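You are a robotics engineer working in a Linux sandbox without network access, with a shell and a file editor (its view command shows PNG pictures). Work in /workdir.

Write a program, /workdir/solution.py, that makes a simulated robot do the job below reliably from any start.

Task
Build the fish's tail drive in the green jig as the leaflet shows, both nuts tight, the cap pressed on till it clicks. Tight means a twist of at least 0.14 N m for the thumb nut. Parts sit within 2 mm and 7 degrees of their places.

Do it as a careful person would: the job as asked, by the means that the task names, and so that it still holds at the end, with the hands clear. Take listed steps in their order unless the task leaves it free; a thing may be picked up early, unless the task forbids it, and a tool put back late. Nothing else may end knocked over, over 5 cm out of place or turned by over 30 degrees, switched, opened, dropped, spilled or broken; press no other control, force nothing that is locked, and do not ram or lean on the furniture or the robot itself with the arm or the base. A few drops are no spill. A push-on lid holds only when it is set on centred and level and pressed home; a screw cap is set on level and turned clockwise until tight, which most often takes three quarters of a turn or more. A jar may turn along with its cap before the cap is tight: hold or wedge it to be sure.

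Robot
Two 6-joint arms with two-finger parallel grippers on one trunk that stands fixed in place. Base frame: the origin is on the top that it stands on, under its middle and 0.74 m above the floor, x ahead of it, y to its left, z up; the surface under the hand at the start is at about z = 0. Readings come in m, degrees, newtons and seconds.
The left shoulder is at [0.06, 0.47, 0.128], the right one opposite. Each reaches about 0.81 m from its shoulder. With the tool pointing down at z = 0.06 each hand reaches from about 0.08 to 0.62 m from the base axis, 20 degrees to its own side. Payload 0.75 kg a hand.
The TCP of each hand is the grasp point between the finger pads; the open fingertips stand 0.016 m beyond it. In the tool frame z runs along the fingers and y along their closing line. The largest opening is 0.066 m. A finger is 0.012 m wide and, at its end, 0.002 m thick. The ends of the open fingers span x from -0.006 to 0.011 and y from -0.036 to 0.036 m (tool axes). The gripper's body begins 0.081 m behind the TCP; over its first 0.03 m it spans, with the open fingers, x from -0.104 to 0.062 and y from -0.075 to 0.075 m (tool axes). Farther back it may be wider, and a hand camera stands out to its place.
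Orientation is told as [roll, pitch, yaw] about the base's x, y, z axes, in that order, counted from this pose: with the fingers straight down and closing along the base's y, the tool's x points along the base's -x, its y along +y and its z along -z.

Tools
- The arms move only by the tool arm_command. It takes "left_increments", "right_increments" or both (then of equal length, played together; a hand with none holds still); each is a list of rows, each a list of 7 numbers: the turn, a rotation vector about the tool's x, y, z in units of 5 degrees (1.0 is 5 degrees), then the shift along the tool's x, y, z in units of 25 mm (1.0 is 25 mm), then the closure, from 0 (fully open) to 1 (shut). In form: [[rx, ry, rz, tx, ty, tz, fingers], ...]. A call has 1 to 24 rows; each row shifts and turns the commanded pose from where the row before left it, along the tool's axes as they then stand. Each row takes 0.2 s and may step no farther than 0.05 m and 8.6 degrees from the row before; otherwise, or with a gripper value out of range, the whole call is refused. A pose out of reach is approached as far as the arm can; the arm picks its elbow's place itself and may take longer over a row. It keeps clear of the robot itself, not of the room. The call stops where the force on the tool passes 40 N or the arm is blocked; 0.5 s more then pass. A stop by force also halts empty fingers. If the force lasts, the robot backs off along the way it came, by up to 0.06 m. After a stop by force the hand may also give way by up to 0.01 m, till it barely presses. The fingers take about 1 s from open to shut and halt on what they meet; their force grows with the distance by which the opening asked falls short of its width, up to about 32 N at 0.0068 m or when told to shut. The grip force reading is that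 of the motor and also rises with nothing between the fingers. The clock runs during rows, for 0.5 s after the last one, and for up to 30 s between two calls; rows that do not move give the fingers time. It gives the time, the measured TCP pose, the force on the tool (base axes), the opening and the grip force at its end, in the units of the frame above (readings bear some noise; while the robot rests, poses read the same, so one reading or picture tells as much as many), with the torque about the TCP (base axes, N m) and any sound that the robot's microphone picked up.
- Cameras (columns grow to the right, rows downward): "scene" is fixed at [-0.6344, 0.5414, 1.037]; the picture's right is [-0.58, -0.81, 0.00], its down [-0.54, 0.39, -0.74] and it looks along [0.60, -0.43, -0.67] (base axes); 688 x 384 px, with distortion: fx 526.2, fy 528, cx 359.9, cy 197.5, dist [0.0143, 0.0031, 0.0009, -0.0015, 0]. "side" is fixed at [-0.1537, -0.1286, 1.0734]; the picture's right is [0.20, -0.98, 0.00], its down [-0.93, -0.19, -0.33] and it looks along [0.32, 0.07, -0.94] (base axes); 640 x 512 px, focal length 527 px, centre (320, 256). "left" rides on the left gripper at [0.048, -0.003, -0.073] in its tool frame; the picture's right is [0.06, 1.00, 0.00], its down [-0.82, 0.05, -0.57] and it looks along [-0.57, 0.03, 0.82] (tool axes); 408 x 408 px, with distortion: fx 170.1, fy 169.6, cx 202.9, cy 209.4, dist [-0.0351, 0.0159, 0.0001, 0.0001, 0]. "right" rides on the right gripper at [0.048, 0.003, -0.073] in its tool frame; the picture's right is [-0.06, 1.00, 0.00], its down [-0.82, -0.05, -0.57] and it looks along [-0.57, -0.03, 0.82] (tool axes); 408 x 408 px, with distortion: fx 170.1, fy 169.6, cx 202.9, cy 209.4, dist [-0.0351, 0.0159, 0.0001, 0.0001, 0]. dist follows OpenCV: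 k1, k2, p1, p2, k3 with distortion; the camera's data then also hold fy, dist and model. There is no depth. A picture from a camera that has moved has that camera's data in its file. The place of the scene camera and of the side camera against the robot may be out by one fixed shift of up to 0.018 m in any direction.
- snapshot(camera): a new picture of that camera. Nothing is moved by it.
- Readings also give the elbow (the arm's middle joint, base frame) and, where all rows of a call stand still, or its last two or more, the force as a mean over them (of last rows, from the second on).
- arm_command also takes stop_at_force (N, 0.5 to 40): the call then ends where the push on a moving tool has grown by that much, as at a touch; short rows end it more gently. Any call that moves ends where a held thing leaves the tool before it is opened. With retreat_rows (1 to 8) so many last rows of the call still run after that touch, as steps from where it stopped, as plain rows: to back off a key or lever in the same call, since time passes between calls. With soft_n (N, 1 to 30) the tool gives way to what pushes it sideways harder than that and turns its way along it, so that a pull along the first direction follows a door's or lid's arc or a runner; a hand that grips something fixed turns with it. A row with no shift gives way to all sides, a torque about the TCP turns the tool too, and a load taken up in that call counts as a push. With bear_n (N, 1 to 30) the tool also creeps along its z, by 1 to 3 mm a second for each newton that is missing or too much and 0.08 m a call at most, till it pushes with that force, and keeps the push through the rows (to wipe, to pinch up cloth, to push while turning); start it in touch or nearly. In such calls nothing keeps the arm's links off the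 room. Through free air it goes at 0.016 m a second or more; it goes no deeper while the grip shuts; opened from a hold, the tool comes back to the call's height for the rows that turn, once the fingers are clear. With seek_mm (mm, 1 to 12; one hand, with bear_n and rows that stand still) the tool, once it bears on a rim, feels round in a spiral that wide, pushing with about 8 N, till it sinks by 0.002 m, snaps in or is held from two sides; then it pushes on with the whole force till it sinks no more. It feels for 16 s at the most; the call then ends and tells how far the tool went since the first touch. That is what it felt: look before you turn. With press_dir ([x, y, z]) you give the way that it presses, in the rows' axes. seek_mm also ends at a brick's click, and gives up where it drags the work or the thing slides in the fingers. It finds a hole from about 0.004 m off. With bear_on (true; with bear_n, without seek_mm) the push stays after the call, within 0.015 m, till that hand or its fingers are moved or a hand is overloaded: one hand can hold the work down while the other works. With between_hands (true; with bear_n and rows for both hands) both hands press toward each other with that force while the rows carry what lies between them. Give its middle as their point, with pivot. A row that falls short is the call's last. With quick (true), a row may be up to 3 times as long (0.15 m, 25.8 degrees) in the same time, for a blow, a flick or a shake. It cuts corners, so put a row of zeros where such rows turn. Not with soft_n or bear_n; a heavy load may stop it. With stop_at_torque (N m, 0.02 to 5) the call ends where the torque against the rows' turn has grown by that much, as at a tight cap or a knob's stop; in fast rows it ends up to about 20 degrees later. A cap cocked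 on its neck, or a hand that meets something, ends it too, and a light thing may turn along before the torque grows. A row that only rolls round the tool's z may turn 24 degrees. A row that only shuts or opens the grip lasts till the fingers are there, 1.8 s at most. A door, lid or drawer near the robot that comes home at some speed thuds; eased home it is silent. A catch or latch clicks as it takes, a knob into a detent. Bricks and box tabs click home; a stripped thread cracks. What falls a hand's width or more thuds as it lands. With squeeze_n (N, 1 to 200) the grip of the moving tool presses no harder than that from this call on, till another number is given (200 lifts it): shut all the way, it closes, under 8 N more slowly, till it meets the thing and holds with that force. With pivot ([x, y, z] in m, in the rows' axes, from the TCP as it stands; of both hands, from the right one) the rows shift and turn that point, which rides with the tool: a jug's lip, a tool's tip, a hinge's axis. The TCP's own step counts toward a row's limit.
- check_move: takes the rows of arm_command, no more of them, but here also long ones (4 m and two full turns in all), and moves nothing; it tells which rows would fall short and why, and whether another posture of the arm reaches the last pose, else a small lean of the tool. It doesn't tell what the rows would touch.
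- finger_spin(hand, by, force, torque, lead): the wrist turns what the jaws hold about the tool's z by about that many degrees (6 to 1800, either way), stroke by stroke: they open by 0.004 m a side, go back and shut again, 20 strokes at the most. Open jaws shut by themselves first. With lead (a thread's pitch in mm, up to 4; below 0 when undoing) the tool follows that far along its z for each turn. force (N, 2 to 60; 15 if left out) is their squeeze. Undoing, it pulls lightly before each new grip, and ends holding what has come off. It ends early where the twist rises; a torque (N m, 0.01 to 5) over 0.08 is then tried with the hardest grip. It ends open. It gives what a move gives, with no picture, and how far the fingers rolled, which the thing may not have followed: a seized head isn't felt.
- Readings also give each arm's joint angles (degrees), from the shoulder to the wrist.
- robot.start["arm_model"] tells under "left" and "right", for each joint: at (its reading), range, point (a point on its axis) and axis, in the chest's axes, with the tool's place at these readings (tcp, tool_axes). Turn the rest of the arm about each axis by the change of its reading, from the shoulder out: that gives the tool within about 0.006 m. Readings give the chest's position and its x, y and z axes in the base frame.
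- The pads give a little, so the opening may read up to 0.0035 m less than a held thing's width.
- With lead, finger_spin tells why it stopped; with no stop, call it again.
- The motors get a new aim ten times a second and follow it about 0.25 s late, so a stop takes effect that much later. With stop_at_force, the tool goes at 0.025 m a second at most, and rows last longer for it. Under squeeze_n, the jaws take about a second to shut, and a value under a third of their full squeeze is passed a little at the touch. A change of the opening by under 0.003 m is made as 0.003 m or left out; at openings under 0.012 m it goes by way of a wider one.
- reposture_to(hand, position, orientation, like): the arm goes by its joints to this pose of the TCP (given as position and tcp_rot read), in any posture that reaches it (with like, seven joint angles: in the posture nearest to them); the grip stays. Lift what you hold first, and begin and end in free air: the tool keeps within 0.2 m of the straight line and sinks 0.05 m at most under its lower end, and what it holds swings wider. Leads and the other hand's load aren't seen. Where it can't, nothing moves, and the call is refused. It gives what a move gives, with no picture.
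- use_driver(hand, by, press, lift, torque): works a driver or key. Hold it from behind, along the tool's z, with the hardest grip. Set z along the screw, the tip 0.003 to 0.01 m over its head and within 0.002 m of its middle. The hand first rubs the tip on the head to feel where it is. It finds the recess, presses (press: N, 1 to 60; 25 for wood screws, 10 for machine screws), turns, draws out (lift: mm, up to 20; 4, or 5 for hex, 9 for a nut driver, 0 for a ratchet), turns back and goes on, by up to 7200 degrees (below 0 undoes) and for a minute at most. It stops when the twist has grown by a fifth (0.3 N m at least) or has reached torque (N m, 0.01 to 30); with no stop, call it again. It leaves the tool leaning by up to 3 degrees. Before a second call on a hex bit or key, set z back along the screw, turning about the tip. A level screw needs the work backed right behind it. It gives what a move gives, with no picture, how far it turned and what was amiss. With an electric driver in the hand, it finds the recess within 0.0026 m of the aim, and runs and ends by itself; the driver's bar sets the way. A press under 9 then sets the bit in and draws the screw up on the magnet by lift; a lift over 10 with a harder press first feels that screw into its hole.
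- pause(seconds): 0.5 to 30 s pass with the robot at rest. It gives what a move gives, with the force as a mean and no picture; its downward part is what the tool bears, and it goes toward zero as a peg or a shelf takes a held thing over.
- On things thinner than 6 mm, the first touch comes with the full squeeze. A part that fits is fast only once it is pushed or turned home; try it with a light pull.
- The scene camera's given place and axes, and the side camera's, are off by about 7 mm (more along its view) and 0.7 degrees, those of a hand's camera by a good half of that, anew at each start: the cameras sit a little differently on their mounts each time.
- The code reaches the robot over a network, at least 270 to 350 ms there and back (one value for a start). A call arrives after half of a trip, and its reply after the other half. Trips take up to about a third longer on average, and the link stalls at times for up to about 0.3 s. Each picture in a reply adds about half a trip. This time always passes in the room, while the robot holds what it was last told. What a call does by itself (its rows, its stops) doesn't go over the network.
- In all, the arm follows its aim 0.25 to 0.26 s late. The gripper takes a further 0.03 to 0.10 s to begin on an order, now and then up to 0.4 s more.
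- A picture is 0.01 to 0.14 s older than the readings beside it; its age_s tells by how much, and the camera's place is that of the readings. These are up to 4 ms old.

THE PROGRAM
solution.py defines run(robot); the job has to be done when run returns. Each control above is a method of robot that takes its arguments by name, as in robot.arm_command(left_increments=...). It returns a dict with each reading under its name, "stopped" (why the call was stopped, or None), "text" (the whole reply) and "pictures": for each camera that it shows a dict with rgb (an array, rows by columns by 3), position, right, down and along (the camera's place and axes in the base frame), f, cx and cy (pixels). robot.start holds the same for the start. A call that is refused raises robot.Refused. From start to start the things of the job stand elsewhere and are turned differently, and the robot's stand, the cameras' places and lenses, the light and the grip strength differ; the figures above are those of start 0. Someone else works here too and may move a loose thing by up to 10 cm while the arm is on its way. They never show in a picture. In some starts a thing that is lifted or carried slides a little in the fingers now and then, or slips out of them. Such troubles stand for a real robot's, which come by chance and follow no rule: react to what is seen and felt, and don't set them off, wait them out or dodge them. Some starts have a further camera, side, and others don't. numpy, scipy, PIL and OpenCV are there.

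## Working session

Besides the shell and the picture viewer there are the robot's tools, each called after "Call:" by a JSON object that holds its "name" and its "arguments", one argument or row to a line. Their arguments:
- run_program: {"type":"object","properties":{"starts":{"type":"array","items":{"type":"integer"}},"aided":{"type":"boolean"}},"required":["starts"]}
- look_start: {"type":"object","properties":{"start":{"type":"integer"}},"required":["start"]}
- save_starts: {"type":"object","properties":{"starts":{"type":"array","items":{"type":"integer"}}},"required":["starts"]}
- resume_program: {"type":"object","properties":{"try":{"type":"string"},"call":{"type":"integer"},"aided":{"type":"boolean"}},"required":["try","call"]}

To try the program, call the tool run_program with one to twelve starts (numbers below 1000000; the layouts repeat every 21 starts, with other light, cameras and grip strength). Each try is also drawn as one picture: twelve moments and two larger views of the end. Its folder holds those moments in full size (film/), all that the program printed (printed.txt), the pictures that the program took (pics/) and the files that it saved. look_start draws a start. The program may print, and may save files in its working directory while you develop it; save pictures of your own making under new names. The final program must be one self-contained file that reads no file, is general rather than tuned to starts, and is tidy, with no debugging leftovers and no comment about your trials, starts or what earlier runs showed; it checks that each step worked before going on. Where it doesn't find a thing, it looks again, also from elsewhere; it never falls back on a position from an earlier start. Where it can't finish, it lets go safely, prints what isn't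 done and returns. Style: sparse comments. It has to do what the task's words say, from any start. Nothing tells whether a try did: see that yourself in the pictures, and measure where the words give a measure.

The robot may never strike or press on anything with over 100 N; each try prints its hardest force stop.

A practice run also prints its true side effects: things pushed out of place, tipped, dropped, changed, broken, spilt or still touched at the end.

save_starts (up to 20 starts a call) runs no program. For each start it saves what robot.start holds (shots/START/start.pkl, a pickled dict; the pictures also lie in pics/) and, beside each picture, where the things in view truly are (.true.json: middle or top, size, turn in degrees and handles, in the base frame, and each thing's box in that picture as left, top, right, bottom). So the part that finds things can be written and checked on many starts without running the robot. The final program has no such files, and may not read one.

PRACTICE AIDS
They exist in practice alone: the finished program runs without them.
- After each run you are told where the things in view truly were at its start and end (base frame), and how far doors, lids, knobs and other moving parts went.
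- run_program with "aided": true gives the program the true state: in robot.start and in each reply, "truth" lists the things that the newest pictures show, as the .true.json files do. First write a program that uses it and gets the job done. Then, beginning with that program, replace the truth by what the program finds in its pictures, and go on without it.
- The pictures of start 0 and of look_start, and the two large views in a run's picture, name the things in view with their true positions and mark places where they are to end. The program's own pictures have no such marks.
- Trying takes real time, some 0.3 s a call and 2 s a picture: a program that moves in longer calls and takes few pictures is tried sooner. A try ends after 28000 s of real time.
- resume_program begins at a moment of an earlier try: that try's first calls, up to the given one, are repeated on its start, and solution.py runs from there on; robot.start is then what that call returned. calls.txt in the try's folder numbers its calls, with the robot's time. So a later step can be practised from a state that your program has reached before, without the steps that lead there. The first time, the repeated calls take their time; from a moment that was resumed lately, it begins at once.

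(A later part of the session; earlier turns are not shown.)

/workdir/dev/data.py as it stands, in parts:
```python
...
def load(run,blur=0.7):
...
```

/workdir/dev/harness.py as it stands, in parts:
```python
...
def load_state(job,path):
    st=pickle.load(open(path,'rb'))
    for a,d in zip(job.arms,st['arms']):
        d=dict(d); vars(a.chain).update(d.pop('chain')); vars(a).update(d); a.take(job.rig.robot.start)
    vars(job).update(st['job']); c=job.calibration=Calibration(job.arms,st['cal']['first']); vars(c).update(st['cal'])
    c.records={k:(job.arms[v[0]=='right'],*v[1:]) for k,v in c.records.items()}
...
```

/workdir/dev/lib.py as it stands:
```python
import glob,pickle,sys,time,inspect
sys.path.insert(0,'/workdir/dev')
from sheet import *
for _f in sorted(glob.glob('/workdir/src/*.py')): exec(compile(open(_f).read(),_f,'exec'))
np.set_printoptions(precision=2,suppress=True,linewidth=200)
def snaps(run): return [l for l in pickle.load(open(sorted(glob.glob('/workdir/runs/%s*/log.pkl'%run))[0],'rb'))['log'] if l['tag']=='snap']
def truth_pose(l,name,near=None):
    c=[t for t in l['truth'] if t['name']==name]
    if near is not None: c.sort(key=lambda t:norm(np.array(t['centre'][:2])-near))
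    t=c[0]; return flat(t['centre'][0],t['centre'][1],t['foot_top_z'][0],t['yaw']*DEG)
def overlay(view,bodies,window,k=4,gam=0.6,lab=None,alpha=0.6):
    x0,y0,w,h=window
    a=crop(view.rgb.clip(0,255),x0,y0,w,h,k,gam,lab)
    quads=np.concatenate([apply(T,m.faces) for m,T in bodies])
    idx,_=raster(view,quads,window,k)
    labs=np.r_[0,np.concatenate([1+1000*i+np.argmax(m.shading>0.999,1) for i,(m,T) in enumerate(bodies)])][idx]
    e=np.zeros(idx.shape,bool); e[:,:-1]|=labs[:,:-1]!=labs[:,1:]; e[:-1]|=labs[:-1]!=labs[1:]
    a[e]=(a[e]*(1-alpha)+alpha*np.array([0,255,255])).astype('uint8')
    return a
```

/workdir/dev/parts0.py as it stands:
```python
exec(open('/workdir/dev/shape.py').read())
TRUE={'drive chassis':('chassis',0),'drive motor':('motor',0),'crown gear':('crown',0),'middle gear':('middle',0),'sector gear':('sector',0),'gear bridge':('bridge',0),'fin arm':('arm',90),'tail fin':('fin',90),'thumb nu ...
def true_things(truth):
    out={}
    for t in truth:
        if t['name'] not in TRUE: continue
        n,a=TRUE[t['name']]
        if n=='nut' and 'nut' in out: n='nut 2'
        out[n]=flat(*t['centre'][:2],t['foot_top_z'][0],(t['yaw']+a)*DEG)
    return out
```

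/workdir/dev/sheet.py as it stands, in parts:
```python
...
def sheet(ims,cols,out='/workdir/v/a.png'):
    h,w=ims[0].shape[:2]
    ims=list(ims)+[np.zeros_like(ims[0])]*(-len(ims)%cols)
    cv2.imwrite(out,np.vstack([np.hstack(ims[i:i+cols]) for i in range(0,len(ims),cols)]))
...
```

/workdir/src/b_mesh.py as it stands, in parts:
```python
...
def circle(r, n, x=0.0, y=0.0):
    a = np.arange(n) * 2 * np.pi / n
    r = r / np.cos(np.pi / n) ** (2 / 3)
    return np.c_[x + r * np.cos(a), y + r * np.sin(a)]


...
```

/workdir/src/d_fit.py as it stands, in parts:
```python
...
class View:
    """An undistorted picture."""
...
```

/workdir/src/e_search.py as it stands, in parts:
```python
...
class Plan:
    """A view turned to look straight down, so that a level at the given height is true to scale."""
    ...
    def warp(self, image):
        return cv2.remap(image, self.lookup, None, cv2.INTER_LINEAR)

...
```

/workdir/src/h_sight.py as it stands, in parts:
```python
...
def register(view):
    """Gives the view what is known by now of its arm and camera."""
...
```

Call:
{"name": "run_program", "arguments": {
  "starts": [116,117,118,119,120,121,122,123,124,125],
  "aided": true
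}}

```text
start 116: the program ran to its end; ended at 74 s after 30 calls; force stops 0; side effects: none; picture: runs/048_start116/film.png
truly, at the start (base frame, m): drive chassis middle [0.117, 0.257, 0.024], turned -132.0 degrees; drive motor middle [0.059, 0.127, 0.008], turned 100.0 degrees; crown gear middle [0.23, 0.201, 0.008], turned 179.0 degrees; middle gear middle [0.293, 0.167, 0.008], turned -41.0 degrees; sector gear middle [0.318, 0.284, 0.017], turned 63.0 degrees; gear bridge middle [0.024, -0.229, 0.015], turned -78.0 degrees; fin arm middle [0.249, 0.042, 0.011], turned -138.0 degrees; tail fin middle [0.202, -0.324, 0.095], turned 17.0 degrees; thumb nut middle [0.08, -0.327, 0.008], turned 95.0 degrees; thumb nut middle [0.369, -0.097, 0.008], turned 45.0 degrees; shaft cap middle [0.28, -0.266, 0.007], turned 28.0 degrees; leaflet middle [0.506, 0.007, 0.133], turned -92.0 degrees; fin stand middle [0.203, -0.324, 0.012], turned -73.0 degrees; bridge rest middle [0.025, -0.231, 0.006], turned -78.0 degrees
truly, at the end (base frame, m): drive chassis middle [0.117, 0.257, 0.024], turned -132.0 degrees; drive motor middle [0.059, 0.127, 0.008], turned 100.0 degrees; crown gear middle [0.23, 0.201, 0.008], turned 179.0 degrees; middle gear middle [0.293, 0.167, 0.008], turned -41.0 degrees; sector gear middle [0.318, 0.284, 0.017], turned 63.0 degrees; gear bridge middle [0.024, -0.229, 0.015], turned -78.0 degrees; fin arm middle [0.249, 0.042, 0.011], turned -138.0 degrees; tail fin middle [0.202, -0.324, 0.095], turned 17.0 degrees; thumb nut middle [0.08, -0.327, 0.008], turned 95.0 degrees; thumb nut middle [0.369, -0.097, 0.008], turned 45.0 degrees; shaft cap middle [0.28, -0.266, 0.007], turned 28.0 degrees; leaflet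 middle [0.506, 0.007, 0.133], turned -92.0 degrees; fin stand middle [0.203, -0.324, 0.012], turned -73.0 degrees; bridge rest middle [0.025, -0.231, 0.006], turned -78.0 degrees
STATE survey call 30 t=74

start 117: the program ran to its end; ended at 75 s after 30 calls; force stops 0; side effects: none; picture: runs/048_start117/film.png
truly, at the start (base frame, m): drive chassis middle [0.08, -0.227, 0.024], turned -173.0 degrees; drive motor middle [0.286, -0.296, 0.008], turned 44.0 degrees; crown gear middle [0.24, -0.43, 0.008], turned 78.0 degrees; middle gear middle [0.05, -0.116, 0.008], turned 126.0 degrees; sector gear middle [0.152, -0.319, 0.017], turned 32.0 degrees; gear bridge middle [0.222, 0.156, 0.015], turned 79.0 degrees; fin arm middle [0.105, 0.191, 0.011], turned -16.0 degrees; tail fin middle [0.019, 0.24, 0.095], turned -179.0 degrees; thumb nut middle [0.32, 0.218, 0.008], turned -17.0 degrees; thumb nut middle [0.269, 0.003, 0.008], turned 77.0 degrees; shaft cap middle [0.02, 0.072, 0.007], turned 135.0 degrees; bridge rest middle [0.222, 0.159, 0.006], turned 79.0 degrees; fin stand middle [0.019, 0.24, 0.012], turned 91.0 degrees
truly, at the end (base frame, m): drive chassis middle [0.08, -0.227, 0.024], turned -173.0 degrees; drive motor middle [0.286, -0.296, 0.008], turned 44.0 degrees; crown gear middle [0.24, -0.43, 0.008], turned 78.0 degrees; middle gear middle [0.05, -0.116, 0.008], turned 126.0 degrees; sector gear middle [0.152, -0.319, 0.017], turned 32.0 degrees; gear bridge middle [0.222, 0.156, 0.015], turned 79.0 degrees; fin arm middle [0.105, 0.191, 0.011], turned -16.0 degrees; tail fin middle [0.019, 0.24, 0.095], turned -179.0 degrees; thumb nut middle [0.32, 0.218, 0.008], turned -17.0 degrees; thumb nut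 middle [0.269, 0.003, 0.008], turned 77.0 degrees; shaft cap middle [0.02, 0.072, 0.007], turned 135.0 degrees; bridge rest middle [0.222, 0.159, 0.006], turned 79.0 degrees; fin stand middle [0.019, 0.24, 0.012], turned 91.0 degrees
STATE survey call 30 t=75

start 118: the program ran to its end; ended at 77 s after 30 calls; force stops 0; side effects: none; picture: runs/048_start118/film.png
truly, at the start (base frame, m): drive chassis middle [0.226, 0.297, 0.024], turned -105.0 degrees; drive motor middle [0.088, 0.126, 0.008], turned 177.0 degrees; crown gear middle [0.183, 0.138, 0.008], turned 172.0 degrees; middle gear middle [0.244, 0.064, 0.008], turned -118.0 degrees; sector gear middle [0.259, -0.09, 0.017], turned -17.0 degrees; gear bridge middle [0.026, -0.171, 0.015], turned -82.0 degrees; fin arm middle [0.166, -0.327, 0.011], turned -14.0 degrees; tail fin middle [0.256, -0.372, 0.095], turned 0.0 degrees; thumb nut middle [0.098, -0.304, 0.008], turned 68.0 degrees; thumb nut middle [0.244, -0.184, 0.008], turned -166.0 degrees; shaft cap middle [0.304, -0.218, 0.007], turned 158.0 degrees; leaflet middle [0.475, 0.055, 0.133], turned -101.0 degrees; fin stand middle [0.256, -0.372, 0.012], turned -90.0 degrees; bridge rest middle [0.027, -0.174, 0.006], turned -82.0 degrees
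truly, at the end (base frame, m): drive chassis middle [0.226, 0.297, 0.024], turned -105.0 degrees; drive motor middle [0.088, 0.126, 0.008], turned 177.0 degrees; crown gear middle [0.183, 0.138, 0.008], turned 172.0 degrees; middle gear middle [0.244, 0.064, 0.008], turned -118.0 degrees; sector gear middle [0.259, -0.09, 0.017], turned -17.0 degrees; gear bridge middle [0.026, -0.171, 0.015], turned -82.0 degrees; fin arm middle [0.166, -0.327, 0.011], turned -14.0 degrees; tail fin middle [0.256, -0.372, 0.095], turned 0.0 degrees; thumb nut middle [0.098, -0.304, 0.008], turned 68.0 degrees; thumb nut middle [0.244, -0.184, 0.008], turned -166.0 degrees; shaft cap middle [0.304, -0.218, 0.007], turned 158.0 degrees; leaflet middle [0.475, 0.055, 0.133], turned -101.0 degrees; fin stand middle [0.256, -0.372, 0.012], turned -90.0 degrees
STATE survey call 30 t=76

start 119: the program ran to its end; ended at 77 s after 30 calls; force stops 0; side effects: none; picture: runs/048_start119/film.png
truly, at the start (base frame, m): drive chassis middle [0.182, 0.199, 0.024], turned 50.0 degrees; drive motor middle [0.255, 0.342, 0.008], turned 86.0 degrees; crown gear middle [0.303, -0.045, 0.008], turned -80.0 degrees; middle gear middle [0.359, 0.174, 0.008], turned -154.0 degrees; sector gear middle [0.029, 0.14, 0.017], turned -99.0 degrees; gear bridge middle [0.117, -0.276, 0.015], turned -123.0 degrees; fin arm middle [0.265, -0.175, 0.011], turned -154.0 degrees; tail fin middle [0.282, -0.386, 0.095], turned 21.0 degrees; thumb nut middle [0.063, 0.074, 0.008], turned 82.0 degrees; thumb nut middle [-0.019, -0.309, 0.008], turned -3.0 degrees; shaft cap middle [0.005, -0.191, 0.007], turned 64.0 degrees; leaflet middle [0.496, -0.016, 0.133], turned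 -92.0 degrees; fin stand middle [0.282, -0.386, 0.012], turned -69.0 degrees; bridge rest middle [0.115, -0.279, 0.006], turned -123.0 degrees
truly, at the end (base frame, m): drive chassis middle [0.182, 0.199, 0.024], turned 50.0 degrees; drive motor middle [0.255, 0.342, 0.008], turned 86.0 degrees; crown gear middle [0.303, -0.045, 0.008], turned -80.0 degrees; middle gear middle [0.359, 0.174, 0.008], turned -154.0 degrees; sector gear middle [0.029, 0.14, 0.017], turned -99.0 degrees; gear bridge middle [0.117, -0.276, 0.015], turned -123.0 degrees; fin arm middle [0.265, -0.175, 0.011], turned -154.0 degrees; tail fin middle [0.282, -0.386, 0.095], turned 21.0 degrees; thumb nut middle [0.063, 0.074, 0.008], turned 82.0 degrees; thumb nut middle [-0.019, -0.309, 0.008], turned -3.0 degrees; shaft cap middle [0.005, -0.191, 0.007], turned 64.0 degrees; fin stand middle [0.282, -0.386, 0.012], turned -69.0 degrees; leaflet middle [0.496, -0.016, 0.133], turned -92.0 degrees; bridge rest middle [0.115, -0.279, 0.006], turned -123.0 degrees
STATE survey call 30 t=76

start 120: the program ran to its end; ended at 78 s after 30 calls; force stops 0; side effects: none; picture: runs/048_start120/film.png
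truly, at the start (base frame, m): drive chassis middle [0.173, 0.26, 0.024], turned 105.0 degrees; drive motor middle [0.24, -0.059, 0.008], turned -85.0 degrees; crown gear middle [0.106, 0.126, 0.008], turned 156.0 degrees; middle gear middle [0.049, 0.09, 0.008], turned -156.0 degrees; sector gear middle [0.315, -0.115, 0.017], turned 40.0 degrees; gear bridge middle [0.065, -0.27, 0.015], turned -71.0 degrees; fin arm middle [0.316, 0.022, 0.011], turned -148.0 degrees; tail fin middle [0.314, -0.432, 0.017], turned 28.0 degrees; thumb nut middle [0.186, -0.195, 0.008], turned 21.0 degrees; thumb nut middle [0.318, -0.217, 0.008], turned 78.0 degrees; shaft cap middle [0.411, -0.366, 0.007], turned 89.0 degrees; leaflet middle [0.49, -0.037, 0.133], turned -87.0 degrees; fin stand middle [0.317, -0.355, 0.012], turned -50.0 degrees; bridge rest middle [0.066, -0.272, 0.006], turned -71.0 degrees
truly, at the end (base frame, m): drive chassis middle [0.173, 0.26, 0.024], turned 105.0 degrees; drive motor middle [0.24, -0.059, 0.008], turned -85.0 degrees; crown gear middle [0.106, 0.126, 0.008], turned 156.0 degrees; middle gear middle [0.049, 0.09, 0.008], turned -156.0 degrees; sector gear middle [0.315, -0.115, 0.017], turned 40.0 degrees; gear bridge middle [0.065, -0.27, 0.015], turned -71.0 degrees; fin arm middle [0.316, 0.022, 0.011], turned -148.0 degrees; tail fin middle [0.314, -0.432, 0.017], turned 28.0 degrees; thumb nut middle [0.186, -0.195, 0.008], turned 21.0 degrees; thumb nut middle [0.318, -0.217, 0.008], turned 78.0 degrees; shaft cap middle [0.411, -0.366, 0.007], turned 89.0 degrees; fin stand middle [0.317, -0.355, 0.012], turned -50.0 degrees; leaflet middle [0.49, -0.037, 0.133], turned -87.0 degrees; bridge rest middle [0.066, -0.272,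 0.006], turned -71.0 degrees
STATE survey call 30 t=78

start 121: the program ran to its end; ended at 76 s after 30 calls; force stops 0; side effects: none; picture: runs/048_start121/film.png
truly, at the start (base frame, m): drive chassis middle [0.107, 0.179, 0.024], turned 157.0 degrees; drive motor middle [0.088, 0.051, 0.008], turned -122.0 degrees; crown gear middle [0.334, -0.053, 0.008], turned 139.0 degrees; middle gear middle [-0.029, 0.167, 0.008], turned -127.0 degrees; sector gear middle [0.233, 0.1, 0.017], turned 1.0 degrees; gear bridge middle [0.079, -0.266, 0.015], turned -89.0 degrees; fin arm middle [0.261, -0.079, 0.011], turned 17.0 degrees; tail fin middle [0.21, -0.301, 0.095], turned 2.0 degrees; thumb nut middle [0.36, -0.169, 0.008], turned -78.0 degrees; thumb nut middle [0.126, -0.359, 0.008], turned -55.0 degrees; shaft cap middle [0.138, -0.227, 0.007], turned 122.0 degrees; leaflet middle [0.499, 0.044, 0.133], turned -87.0 degrees; fin stand middle [0.21, -0.301, 0.012], turned -88.0 degrees; bridge rest middle [0.079, -0.268, 0.006], turned -89.0 degrees
truly, at the end (base frame, m): drive chassis middle [0.107, 0.179, 0.024], turned 157.0 degrees; drive motor middle [0.088, 0.051, 0.008], turned -122.0 degrees; crown gear middle [0.334, -0.053, 0.008], turned 139.0 degrees; middle gear middle [-0.029, 0.167, 0.008], turned -127.0 degrees; sector gear middle [0.233, 0.1, 0.017], turned 1.0 degrees; gear bridge middle [0.079, -0.266, 0.015], turned -89.0 degrees; fin arm middle [0.261, -0.079, 0.011], turned 17.0 degrees; tail fin middle [0.21, -0.301, 0.095], turned 2.0 degrees; thumb nut middle [0.36, -0.169, 0.008], turned -78.0 degrees; thumb nut middle [0.126, -0.359, 0.008], turned -55.0 degrees; shaft cap middle [0.138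, -0.227, 0.007], turned 122.0 degrees; leaflet middle [0.499, 0.044, 0.133], turned -87.0 degrees; fin stand middle [0.21, -0.301, 0.012], turned -88.0 degrees; bridge rest middle [0.079, -0.268, 0.006], turned -89.0 degrees
STATE survey call 30 t=75

start 122: the program ran to its end; ended at 75 s after 30 calls; force stops 0; side effects: none; picture: runs/048_start122/film.png
truly, at the start (base frame, m): drive chassis middle [0.155, 0.216, 0.024], turned -81.0 degrees; drive motor middle [0.229, 0.084, 0.008], turned 77.0 degrees; crown gear middle [0.405, 0.19, 0.008], turned -82.0 degrees; middle gear middle [-0.007, 0.154, 0.008], turned 70.0 degrees; sector gear middle [0.292, 0.129, 0.017], turned 52.0 degrees; gear bridge middle [0.024, -0.17, 0.015], turned -66.0 degrees; fin arm middle [0.187, -0.34, 0.011], turned 170.0 degrees; tail fin middle [0.277, -0.372, 0.095], turned 14.0 degrees; thumb nut middle [0.304, -0.184, 0.008], turned 93.0 degrees; thumb nut middle [0.095, -0.308, 0.008], turned 18.0 degrees; shaft cap middle [0.23, -0.149, 0.007], turned -81.0 degrees; leaflet middle [0.475, -0.096, 0.133], turned -93.0 degrees; fin stand middle [0.277, -0.372, 0.012], turned -76.0 degrees; bridge rest middle [0.025, -0.172, 0.006], turned -66.0 degrees
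truly, at the end (base frame, m): drive chassis middle [0.155, 0.216, 0.024], turned -81.0 degrees; drive motor middle [0.229, 0.084, 0.008], turned 77.0 degrees; crown gear middle [0.405, 0.19, 0.008], turned -82.0 degrees; middle gear middle [-0.007, 0.154, 0.008], turned 70.0 degrees; sector gear middle [0.292, 0.129, 0.017], turned 52.0 degrees; gear bridge middle [0.024, -0.17, 0.015], turned -66.0 degrees; fin arm middle [0.187, -0.34, 0.011], turned 170.0 degrees; tail fin middle [0.277, -0.372, 0.095], turned 14.0 degrees; thumb nut middle [0.304, -0.184, 0.008], turned 93.0 degrees; thumb nut middle [0.095, -0.308, 0.008], turned 18.0 degrees; shaft cap middle [0.23, -0.149, 0.007], turned -81.0 degrees; fin stand middle [0.277, -0.372, 0.012], turned -76.0 degrees; leaflet middle [0.475, -0.096, 0.133], turned -93.0 degrees
STATE survey call 30 t=75

start 123: the program ran to its end; ended at 78 s after 30 calls; force stops 0; side effects: none; picture: runs/048_start123/film.png
truly, at the start (base frame, m): drive chassis middle [0.244, 0.276, 0.024], turned -136.0 degrees; drive motor middle [0.076, 0.261, 0.008], turned -25.0 degrees; crown gear middle [0.014, 0.107, 0.008], turned 166.0 degrees; middle gear middle [0.063, 0.11, 0.008], turned -51.0 degrees; sector gear middle [0.31, -0.012, 0.017], turned 32.0 degrees; gear bridge middle [0.072, -0.175, 0.015], turned -82.0 degrees; fin arm middle [0.167, -0.21, 0.011], turned 178.0 degrees; tail fin middle [0.291, -0.318, 0.095], turned -32.0 degrees; thumb nut middle [0.245, -0.016, 0.008], turned 18.0 degrees; thumb nut middle [0.316, 0.111, 0.008], turned -151.0 degrees; shaft cap middle [0.139, -0.287, 0.007], turned 2.0 degrees; leaflet middle [0.501, -0.042, 0.133], turned -88.0 degrees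; fin stand middle [0.291, -0.318, 0.012], turned -122.0 degrees; bridge rest middle [0.072, -0.177, 0.006], turned -82.0 degrees
truly, at the end (base frame, m): drive chassis middle [0.244, 0.276, 0.024], turned -136.0 degrees; drive motor middle [0.076, 0.261, 0.008], turned -25.0 degrees; crown gear middle [0.014, 0.107, 0.008], turned 166.0 degrees; middle gear middle [0.063, 0.11, 0.008], turned -51.0 degrees; sector gear middle [0.31, -0.012, 0.017], turned 32.0 degrees; gear bridge middle [0.072, -0.175, 0.015], turned -82.0 degrees; fin arm middle [0.167, -0.21, 0.011], turned 178.0 degrees; tail fin middle [0.291, -0.318, 0.095], turned -32.0 degrees; thumb nut middle [0.245, -0.016, 0.008], turned 18.0 degrees; thumb nut middle [0.316, 0.111, 0.008], turned -151.0 degrees; shaft cap middle [0.139, -0.287, 0.007], turned 2.0 degrees; fin stand middle [0.291, -0.318, 0.012], turned -122.0 degrees; leaflet middle [0.501, -0.042, 0.133], turned -88.0 degrees; bridge rest middle [0.072, -0.177, 0.006], turned -82.0 degrees
STATE survey call 30 t=77

start 124: the program ran to its end; ended at 77 s after 30 calls; force stops 0; side effects: none; picture: runs/048_start124/film.png
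truly, at the start (base frame, m): drive chassis middle [0.099, 0.176, 0.024], turned 35.0 degrees; drive motor middle [0.31, 0.038, 0.008], turned -53.0 degrees; crown gear middle [0.252, -0.062, 0.008], turned 164.0 degrees; middle gear middle [0.244, 0.24, 0.008], turned 47.0 degrees; sector gear middle [0.25, 0.005, 0.017], turned 89.0 degrees; gear bridge middle [0.05, -0.183, 0.015], turned -92.0 degrees; fin arm middle [0.129, -0.289, 0.011], turned -119.0 degrees; tail fin middle [0.282, -0.356, 0.095], turned 6.0 degrees; thumb nut middle [0.349, -0.125, 0.008], turned -169.0 degrees; thumb nut middle [0.387, -0.21, 0.008], turned 112.0 degrees; shaft cap middle [0.444, -0.234, 0.007], turned -110.0 degrees; leaflet middle [0.467, 0.123, 0.133], turned -97.0 degrees; fin stand middle [0.282, -0.356, 0.012], turned -84.0 degrees; bridge rest middle [0.05, -0.186, 0.006], turned -92.0 degrees
truly, at the end (base frame, m): drive chassis middle [0.099, 0.176, 0.024], turned 35.0 degrees; drive motor middle [0.31, 0.038, 0.008], turned -53.0 degrees; crown gear middle [0.252, -0.062, 0.008], turned 164.0 degrees; middle gear middle [0.244, 0.24, 0.008], turned 47.0 degrees; sector gear middle [0.25, 0.005, 0.017], turned 89.0 degrees; gear bridge middle [0.05, -0.183, 0.015], turned -92.0 degrees; fin arm middle [0.129, -0.289, 0.011], turned -119.0 degrees; tail fin middle [0.282, -0.356, 0.095], turned 6.0 degrees; thumb nut middle [0.349, -0.125, 0.008], turned -169.0 degrees; thumb nut middle [0.387, -0.21, 0.008], turned 112.0 degrees; shaft cap middle [0.444, -0.234, 0.007], turned -110.0 degrees; leaflet middle [0.467, 0.123, 0.133], turned -97.0 degrees; fin stand middle [0.282, -0.356, 0.012], turned -84.0 degrees; bridge rest middle [0.05, -0.186, 0.006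], turned -92.0 degrees
STATE survey call 30 t=76

start 125: the program ran to its end; ended at 76 s after 30 calls; force stops 0; side effects: none; picture: runs/048_start125/film.png
truly, at the start (base frame, m): drive chassis middle [0.256, 0.122, 0.024], turned 94.0 degrees; drive motor middle [0.073, 0.183, 0.008], turned 22.0 degrees; crown gear middle [0.077, 0.274, 0.008], turned -51.0 degrees; middle gear middle [0.012, 0.1, 0.008], turned -54.0 degrees; sector gear middle [0.294, -0.013, 0.017], turned -80.0 degrees; gear bridge middle [0.014, -0.192, 0.015], turned -69.0 degrees; fin arm middle [0.224, -0.152, 0.011], turned 22.0 degrees; tail fin middle [0.305, -0.182, 0.095], turned -11.0 degrees; thumb nut middle [0.088, 0.016, 0.008], turned 76.0 degrees; thumb nut middle [0.108, -0.345, 0.008], turned 129.0 degrees; shaft cap middle [0.167, -0.106, 0.007], turned 68.0 degrees; leaflet middle [0.472, 0.005, 0.133], turned -91.0 degrees; fin stand middle [0.305, -0.182, 0.012], turned -101.0 degrees; bridge rest middle [0.015, -0.194, 0.006], turned -69.0 degrees
truly, at the end (base frame, m): drive chassis middle [0.256, 0.122, 0.024], turned 94.0 degrees; drive motor middle [0.073, 0.183, 0.008], turned 22.0 degrees; crown gear middle [0.077, 0.274, 0.008], turned -51.0 degrees; middle gear middle [0.012, 0.1, 0.008], turned -54.0 degrees; sector gear middle [0.294, -0.013, 0.017], turned -80.0 degrees; gear bridge middle [0.014, -0.192, 0.015], turned -69.0 degrees; fin arm middle [0.224, -0.152, 0.011], turned 22.0 degrees; tail fin middle [0.305, -0.182, 0.095], turned -11.0 degrees; thumb nut middle [0.088, 0.016, 0.008], turned 76.0 degrees; thumb nut middle [0.108, -0.345, 0.008], turned 129.0 degrees; shaft cap middle [0.167, -0.106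, 0.007], turned 68.0 degrees; leaflet middle [0.472, 0.005, 0.133], turned -91.0 degrees; fin stand middle [0.305, -0.182, 0.012], turned -101.0 degrees; bridge rest middle [0.015, -0.194, 0.006], turned -69.0 degrees
STATE survey call 30 t=75
```

```bash
cd /workdir; cat > dev/sv.py <<'EOF'
exec(open('/workdir/dev/harness.py').read())
class Fake:
    Refused=Exception
    def __init__(s,start): s.start=start; s.time=0
def load_survey(k):
    d=glob.glob('/workdir/runs/04[78]_start%d'%k)[0]; L=pickle.load(open(d+'/log.pkl','rb'))
    job=globals().get('Finder',Table)(Fake(L['start'])); load_state(job,d+'/state_survey.pkl')
    for l in L['log']:
        v=View(l['pic']); v.arm=job.arms[l['hand']=='right']; v.q=l['q']; v.gap=l['gap']; v.n=len(job.views); job.views.append(register(v))
    tr={}
    for t in [L['start']['truth']]+[l['truth'] for l in L['log']]:
        new=true_things(t)
        if 'nut 2' not in new: new.pop('nut',None)
        tr.update(new)
    return job,tr
EOF
export OMP_NUM_THREADS=1 OPENBLAS_NUM_THREADS=1; python -c "
exec(open('dev/sv.py').read())
ims=[]
for k in (113,110):
    job,tr=load_survey(k); print(k,tr.get('leaflet'))
    ims+=[cv2.resize(v.rgb.clip(0,255).astype('uint8')[:,:,::-1],(300,300),interpolation=cv2.INTER_AREA) for v in job.views]
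sheet(ims,6,'v/a.jpg')"
```

```text
113 [[ 0.1  -0.99  0.   -0.2 ]
 [ 0.99  0.1   0.   -0.07]
 [ 0.    0.    1.    0.  ]
 [ 0.    0.    0.    1.  ]]
110 [[ 0.    1.    0.    0.42]
 [-1.    0.    0.    0.02]
 [ 0.    0.    1.    0.  ]
 [ 0.    0.    0.    1.  ]]
```

View /workdir/v/a.jpg

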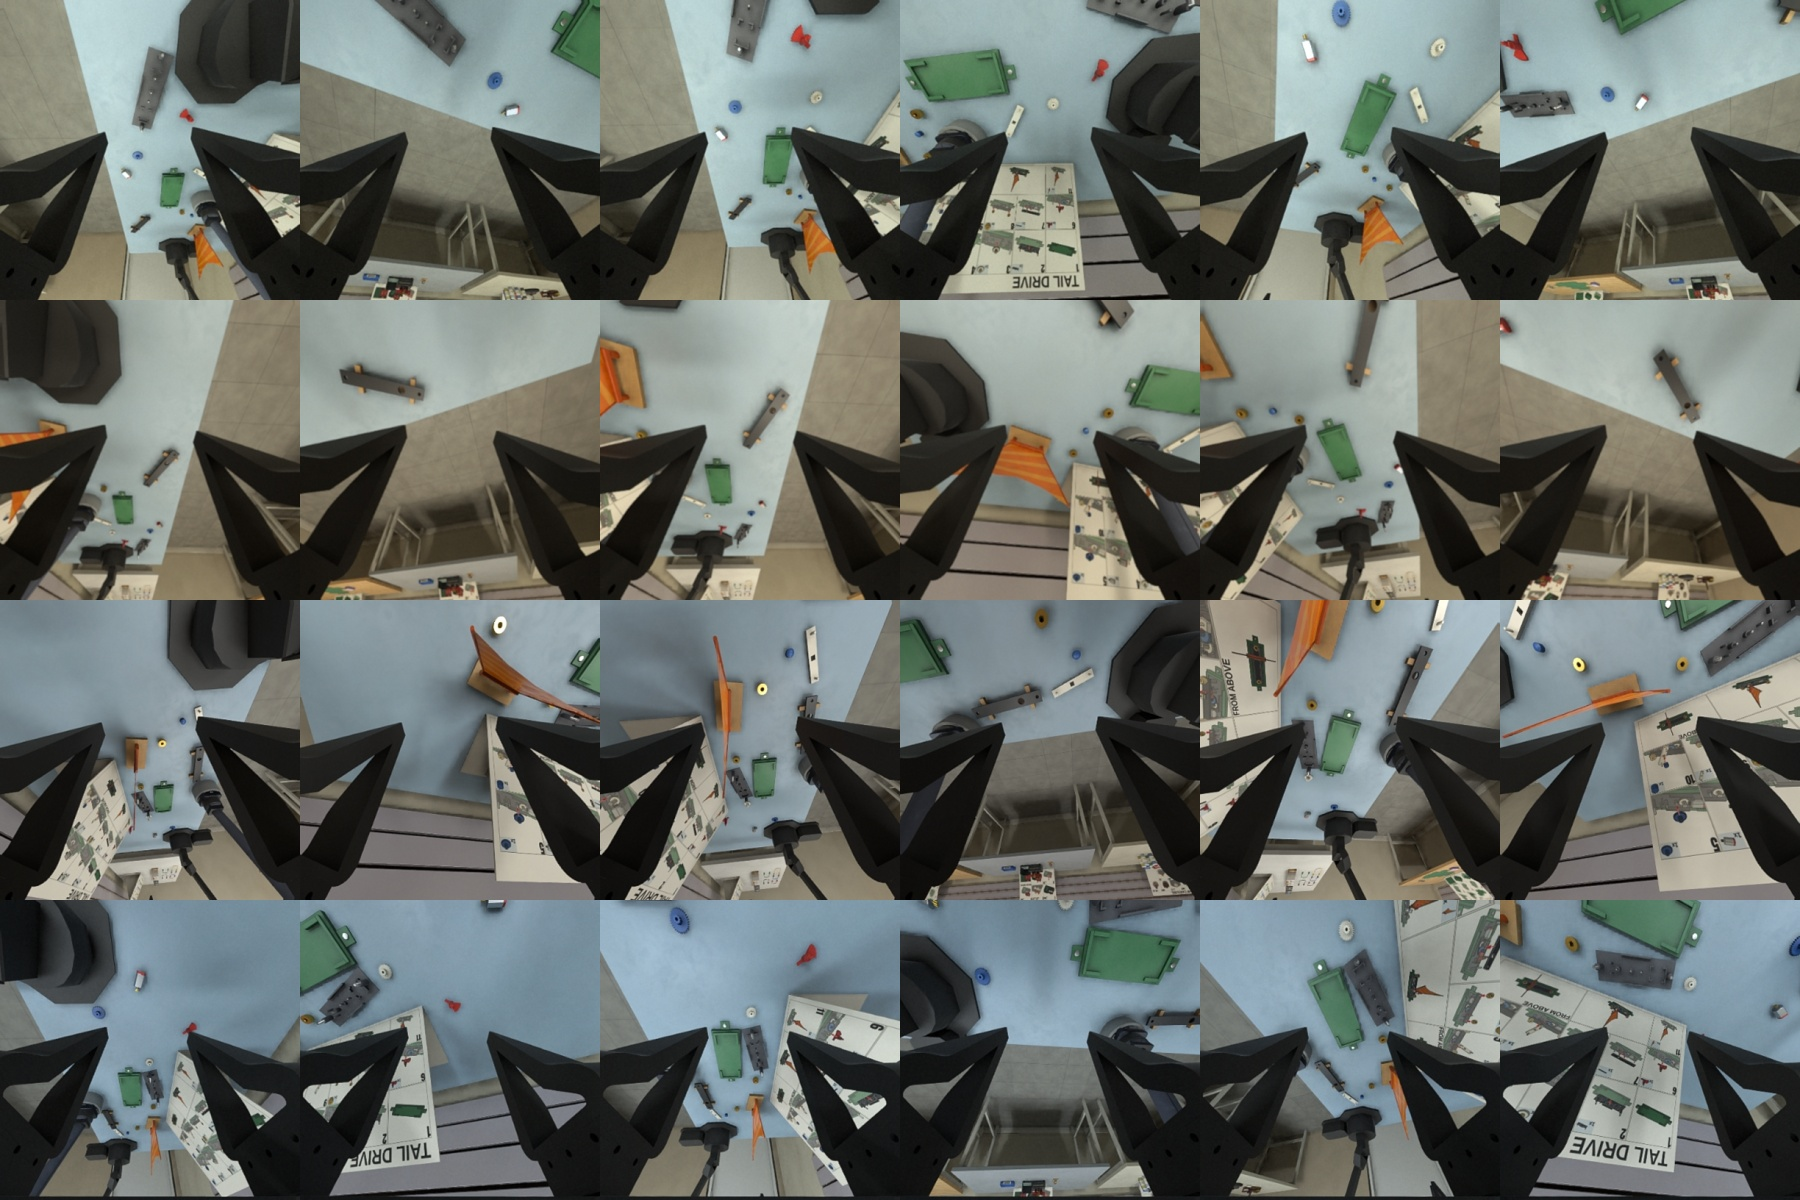

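```bash
cd /workdir; export OMP_NUM_THREADS=1 OPENBLAS_NUM_THREADS=1; cat > dev/mos.py <<'EOF'
exec(open('dev/sv.py').read())
job,tr=load_survey(109)
ims=[]
for n in (0,3,6,9):
  v=job.views[n]; a=v.arm
  for h in (0.0,0.02):
    p=Plan(v,a.chain.base[:2],h,.2,.001); im=p.warp(v.rgb); im=(255*(im.clip(0,255)/255)**.5).astype('uint8')[:,:,::-1].copy()
    for r in (70,100,130): cv2.circle(im,(200,200),r,(0,255,255),1)
    ims.append(im)
sheet(ims[::2]+ims[1::2],4,'v/a.jpg')
EOF
python dev/mos.py
```

```text
(no output)
```

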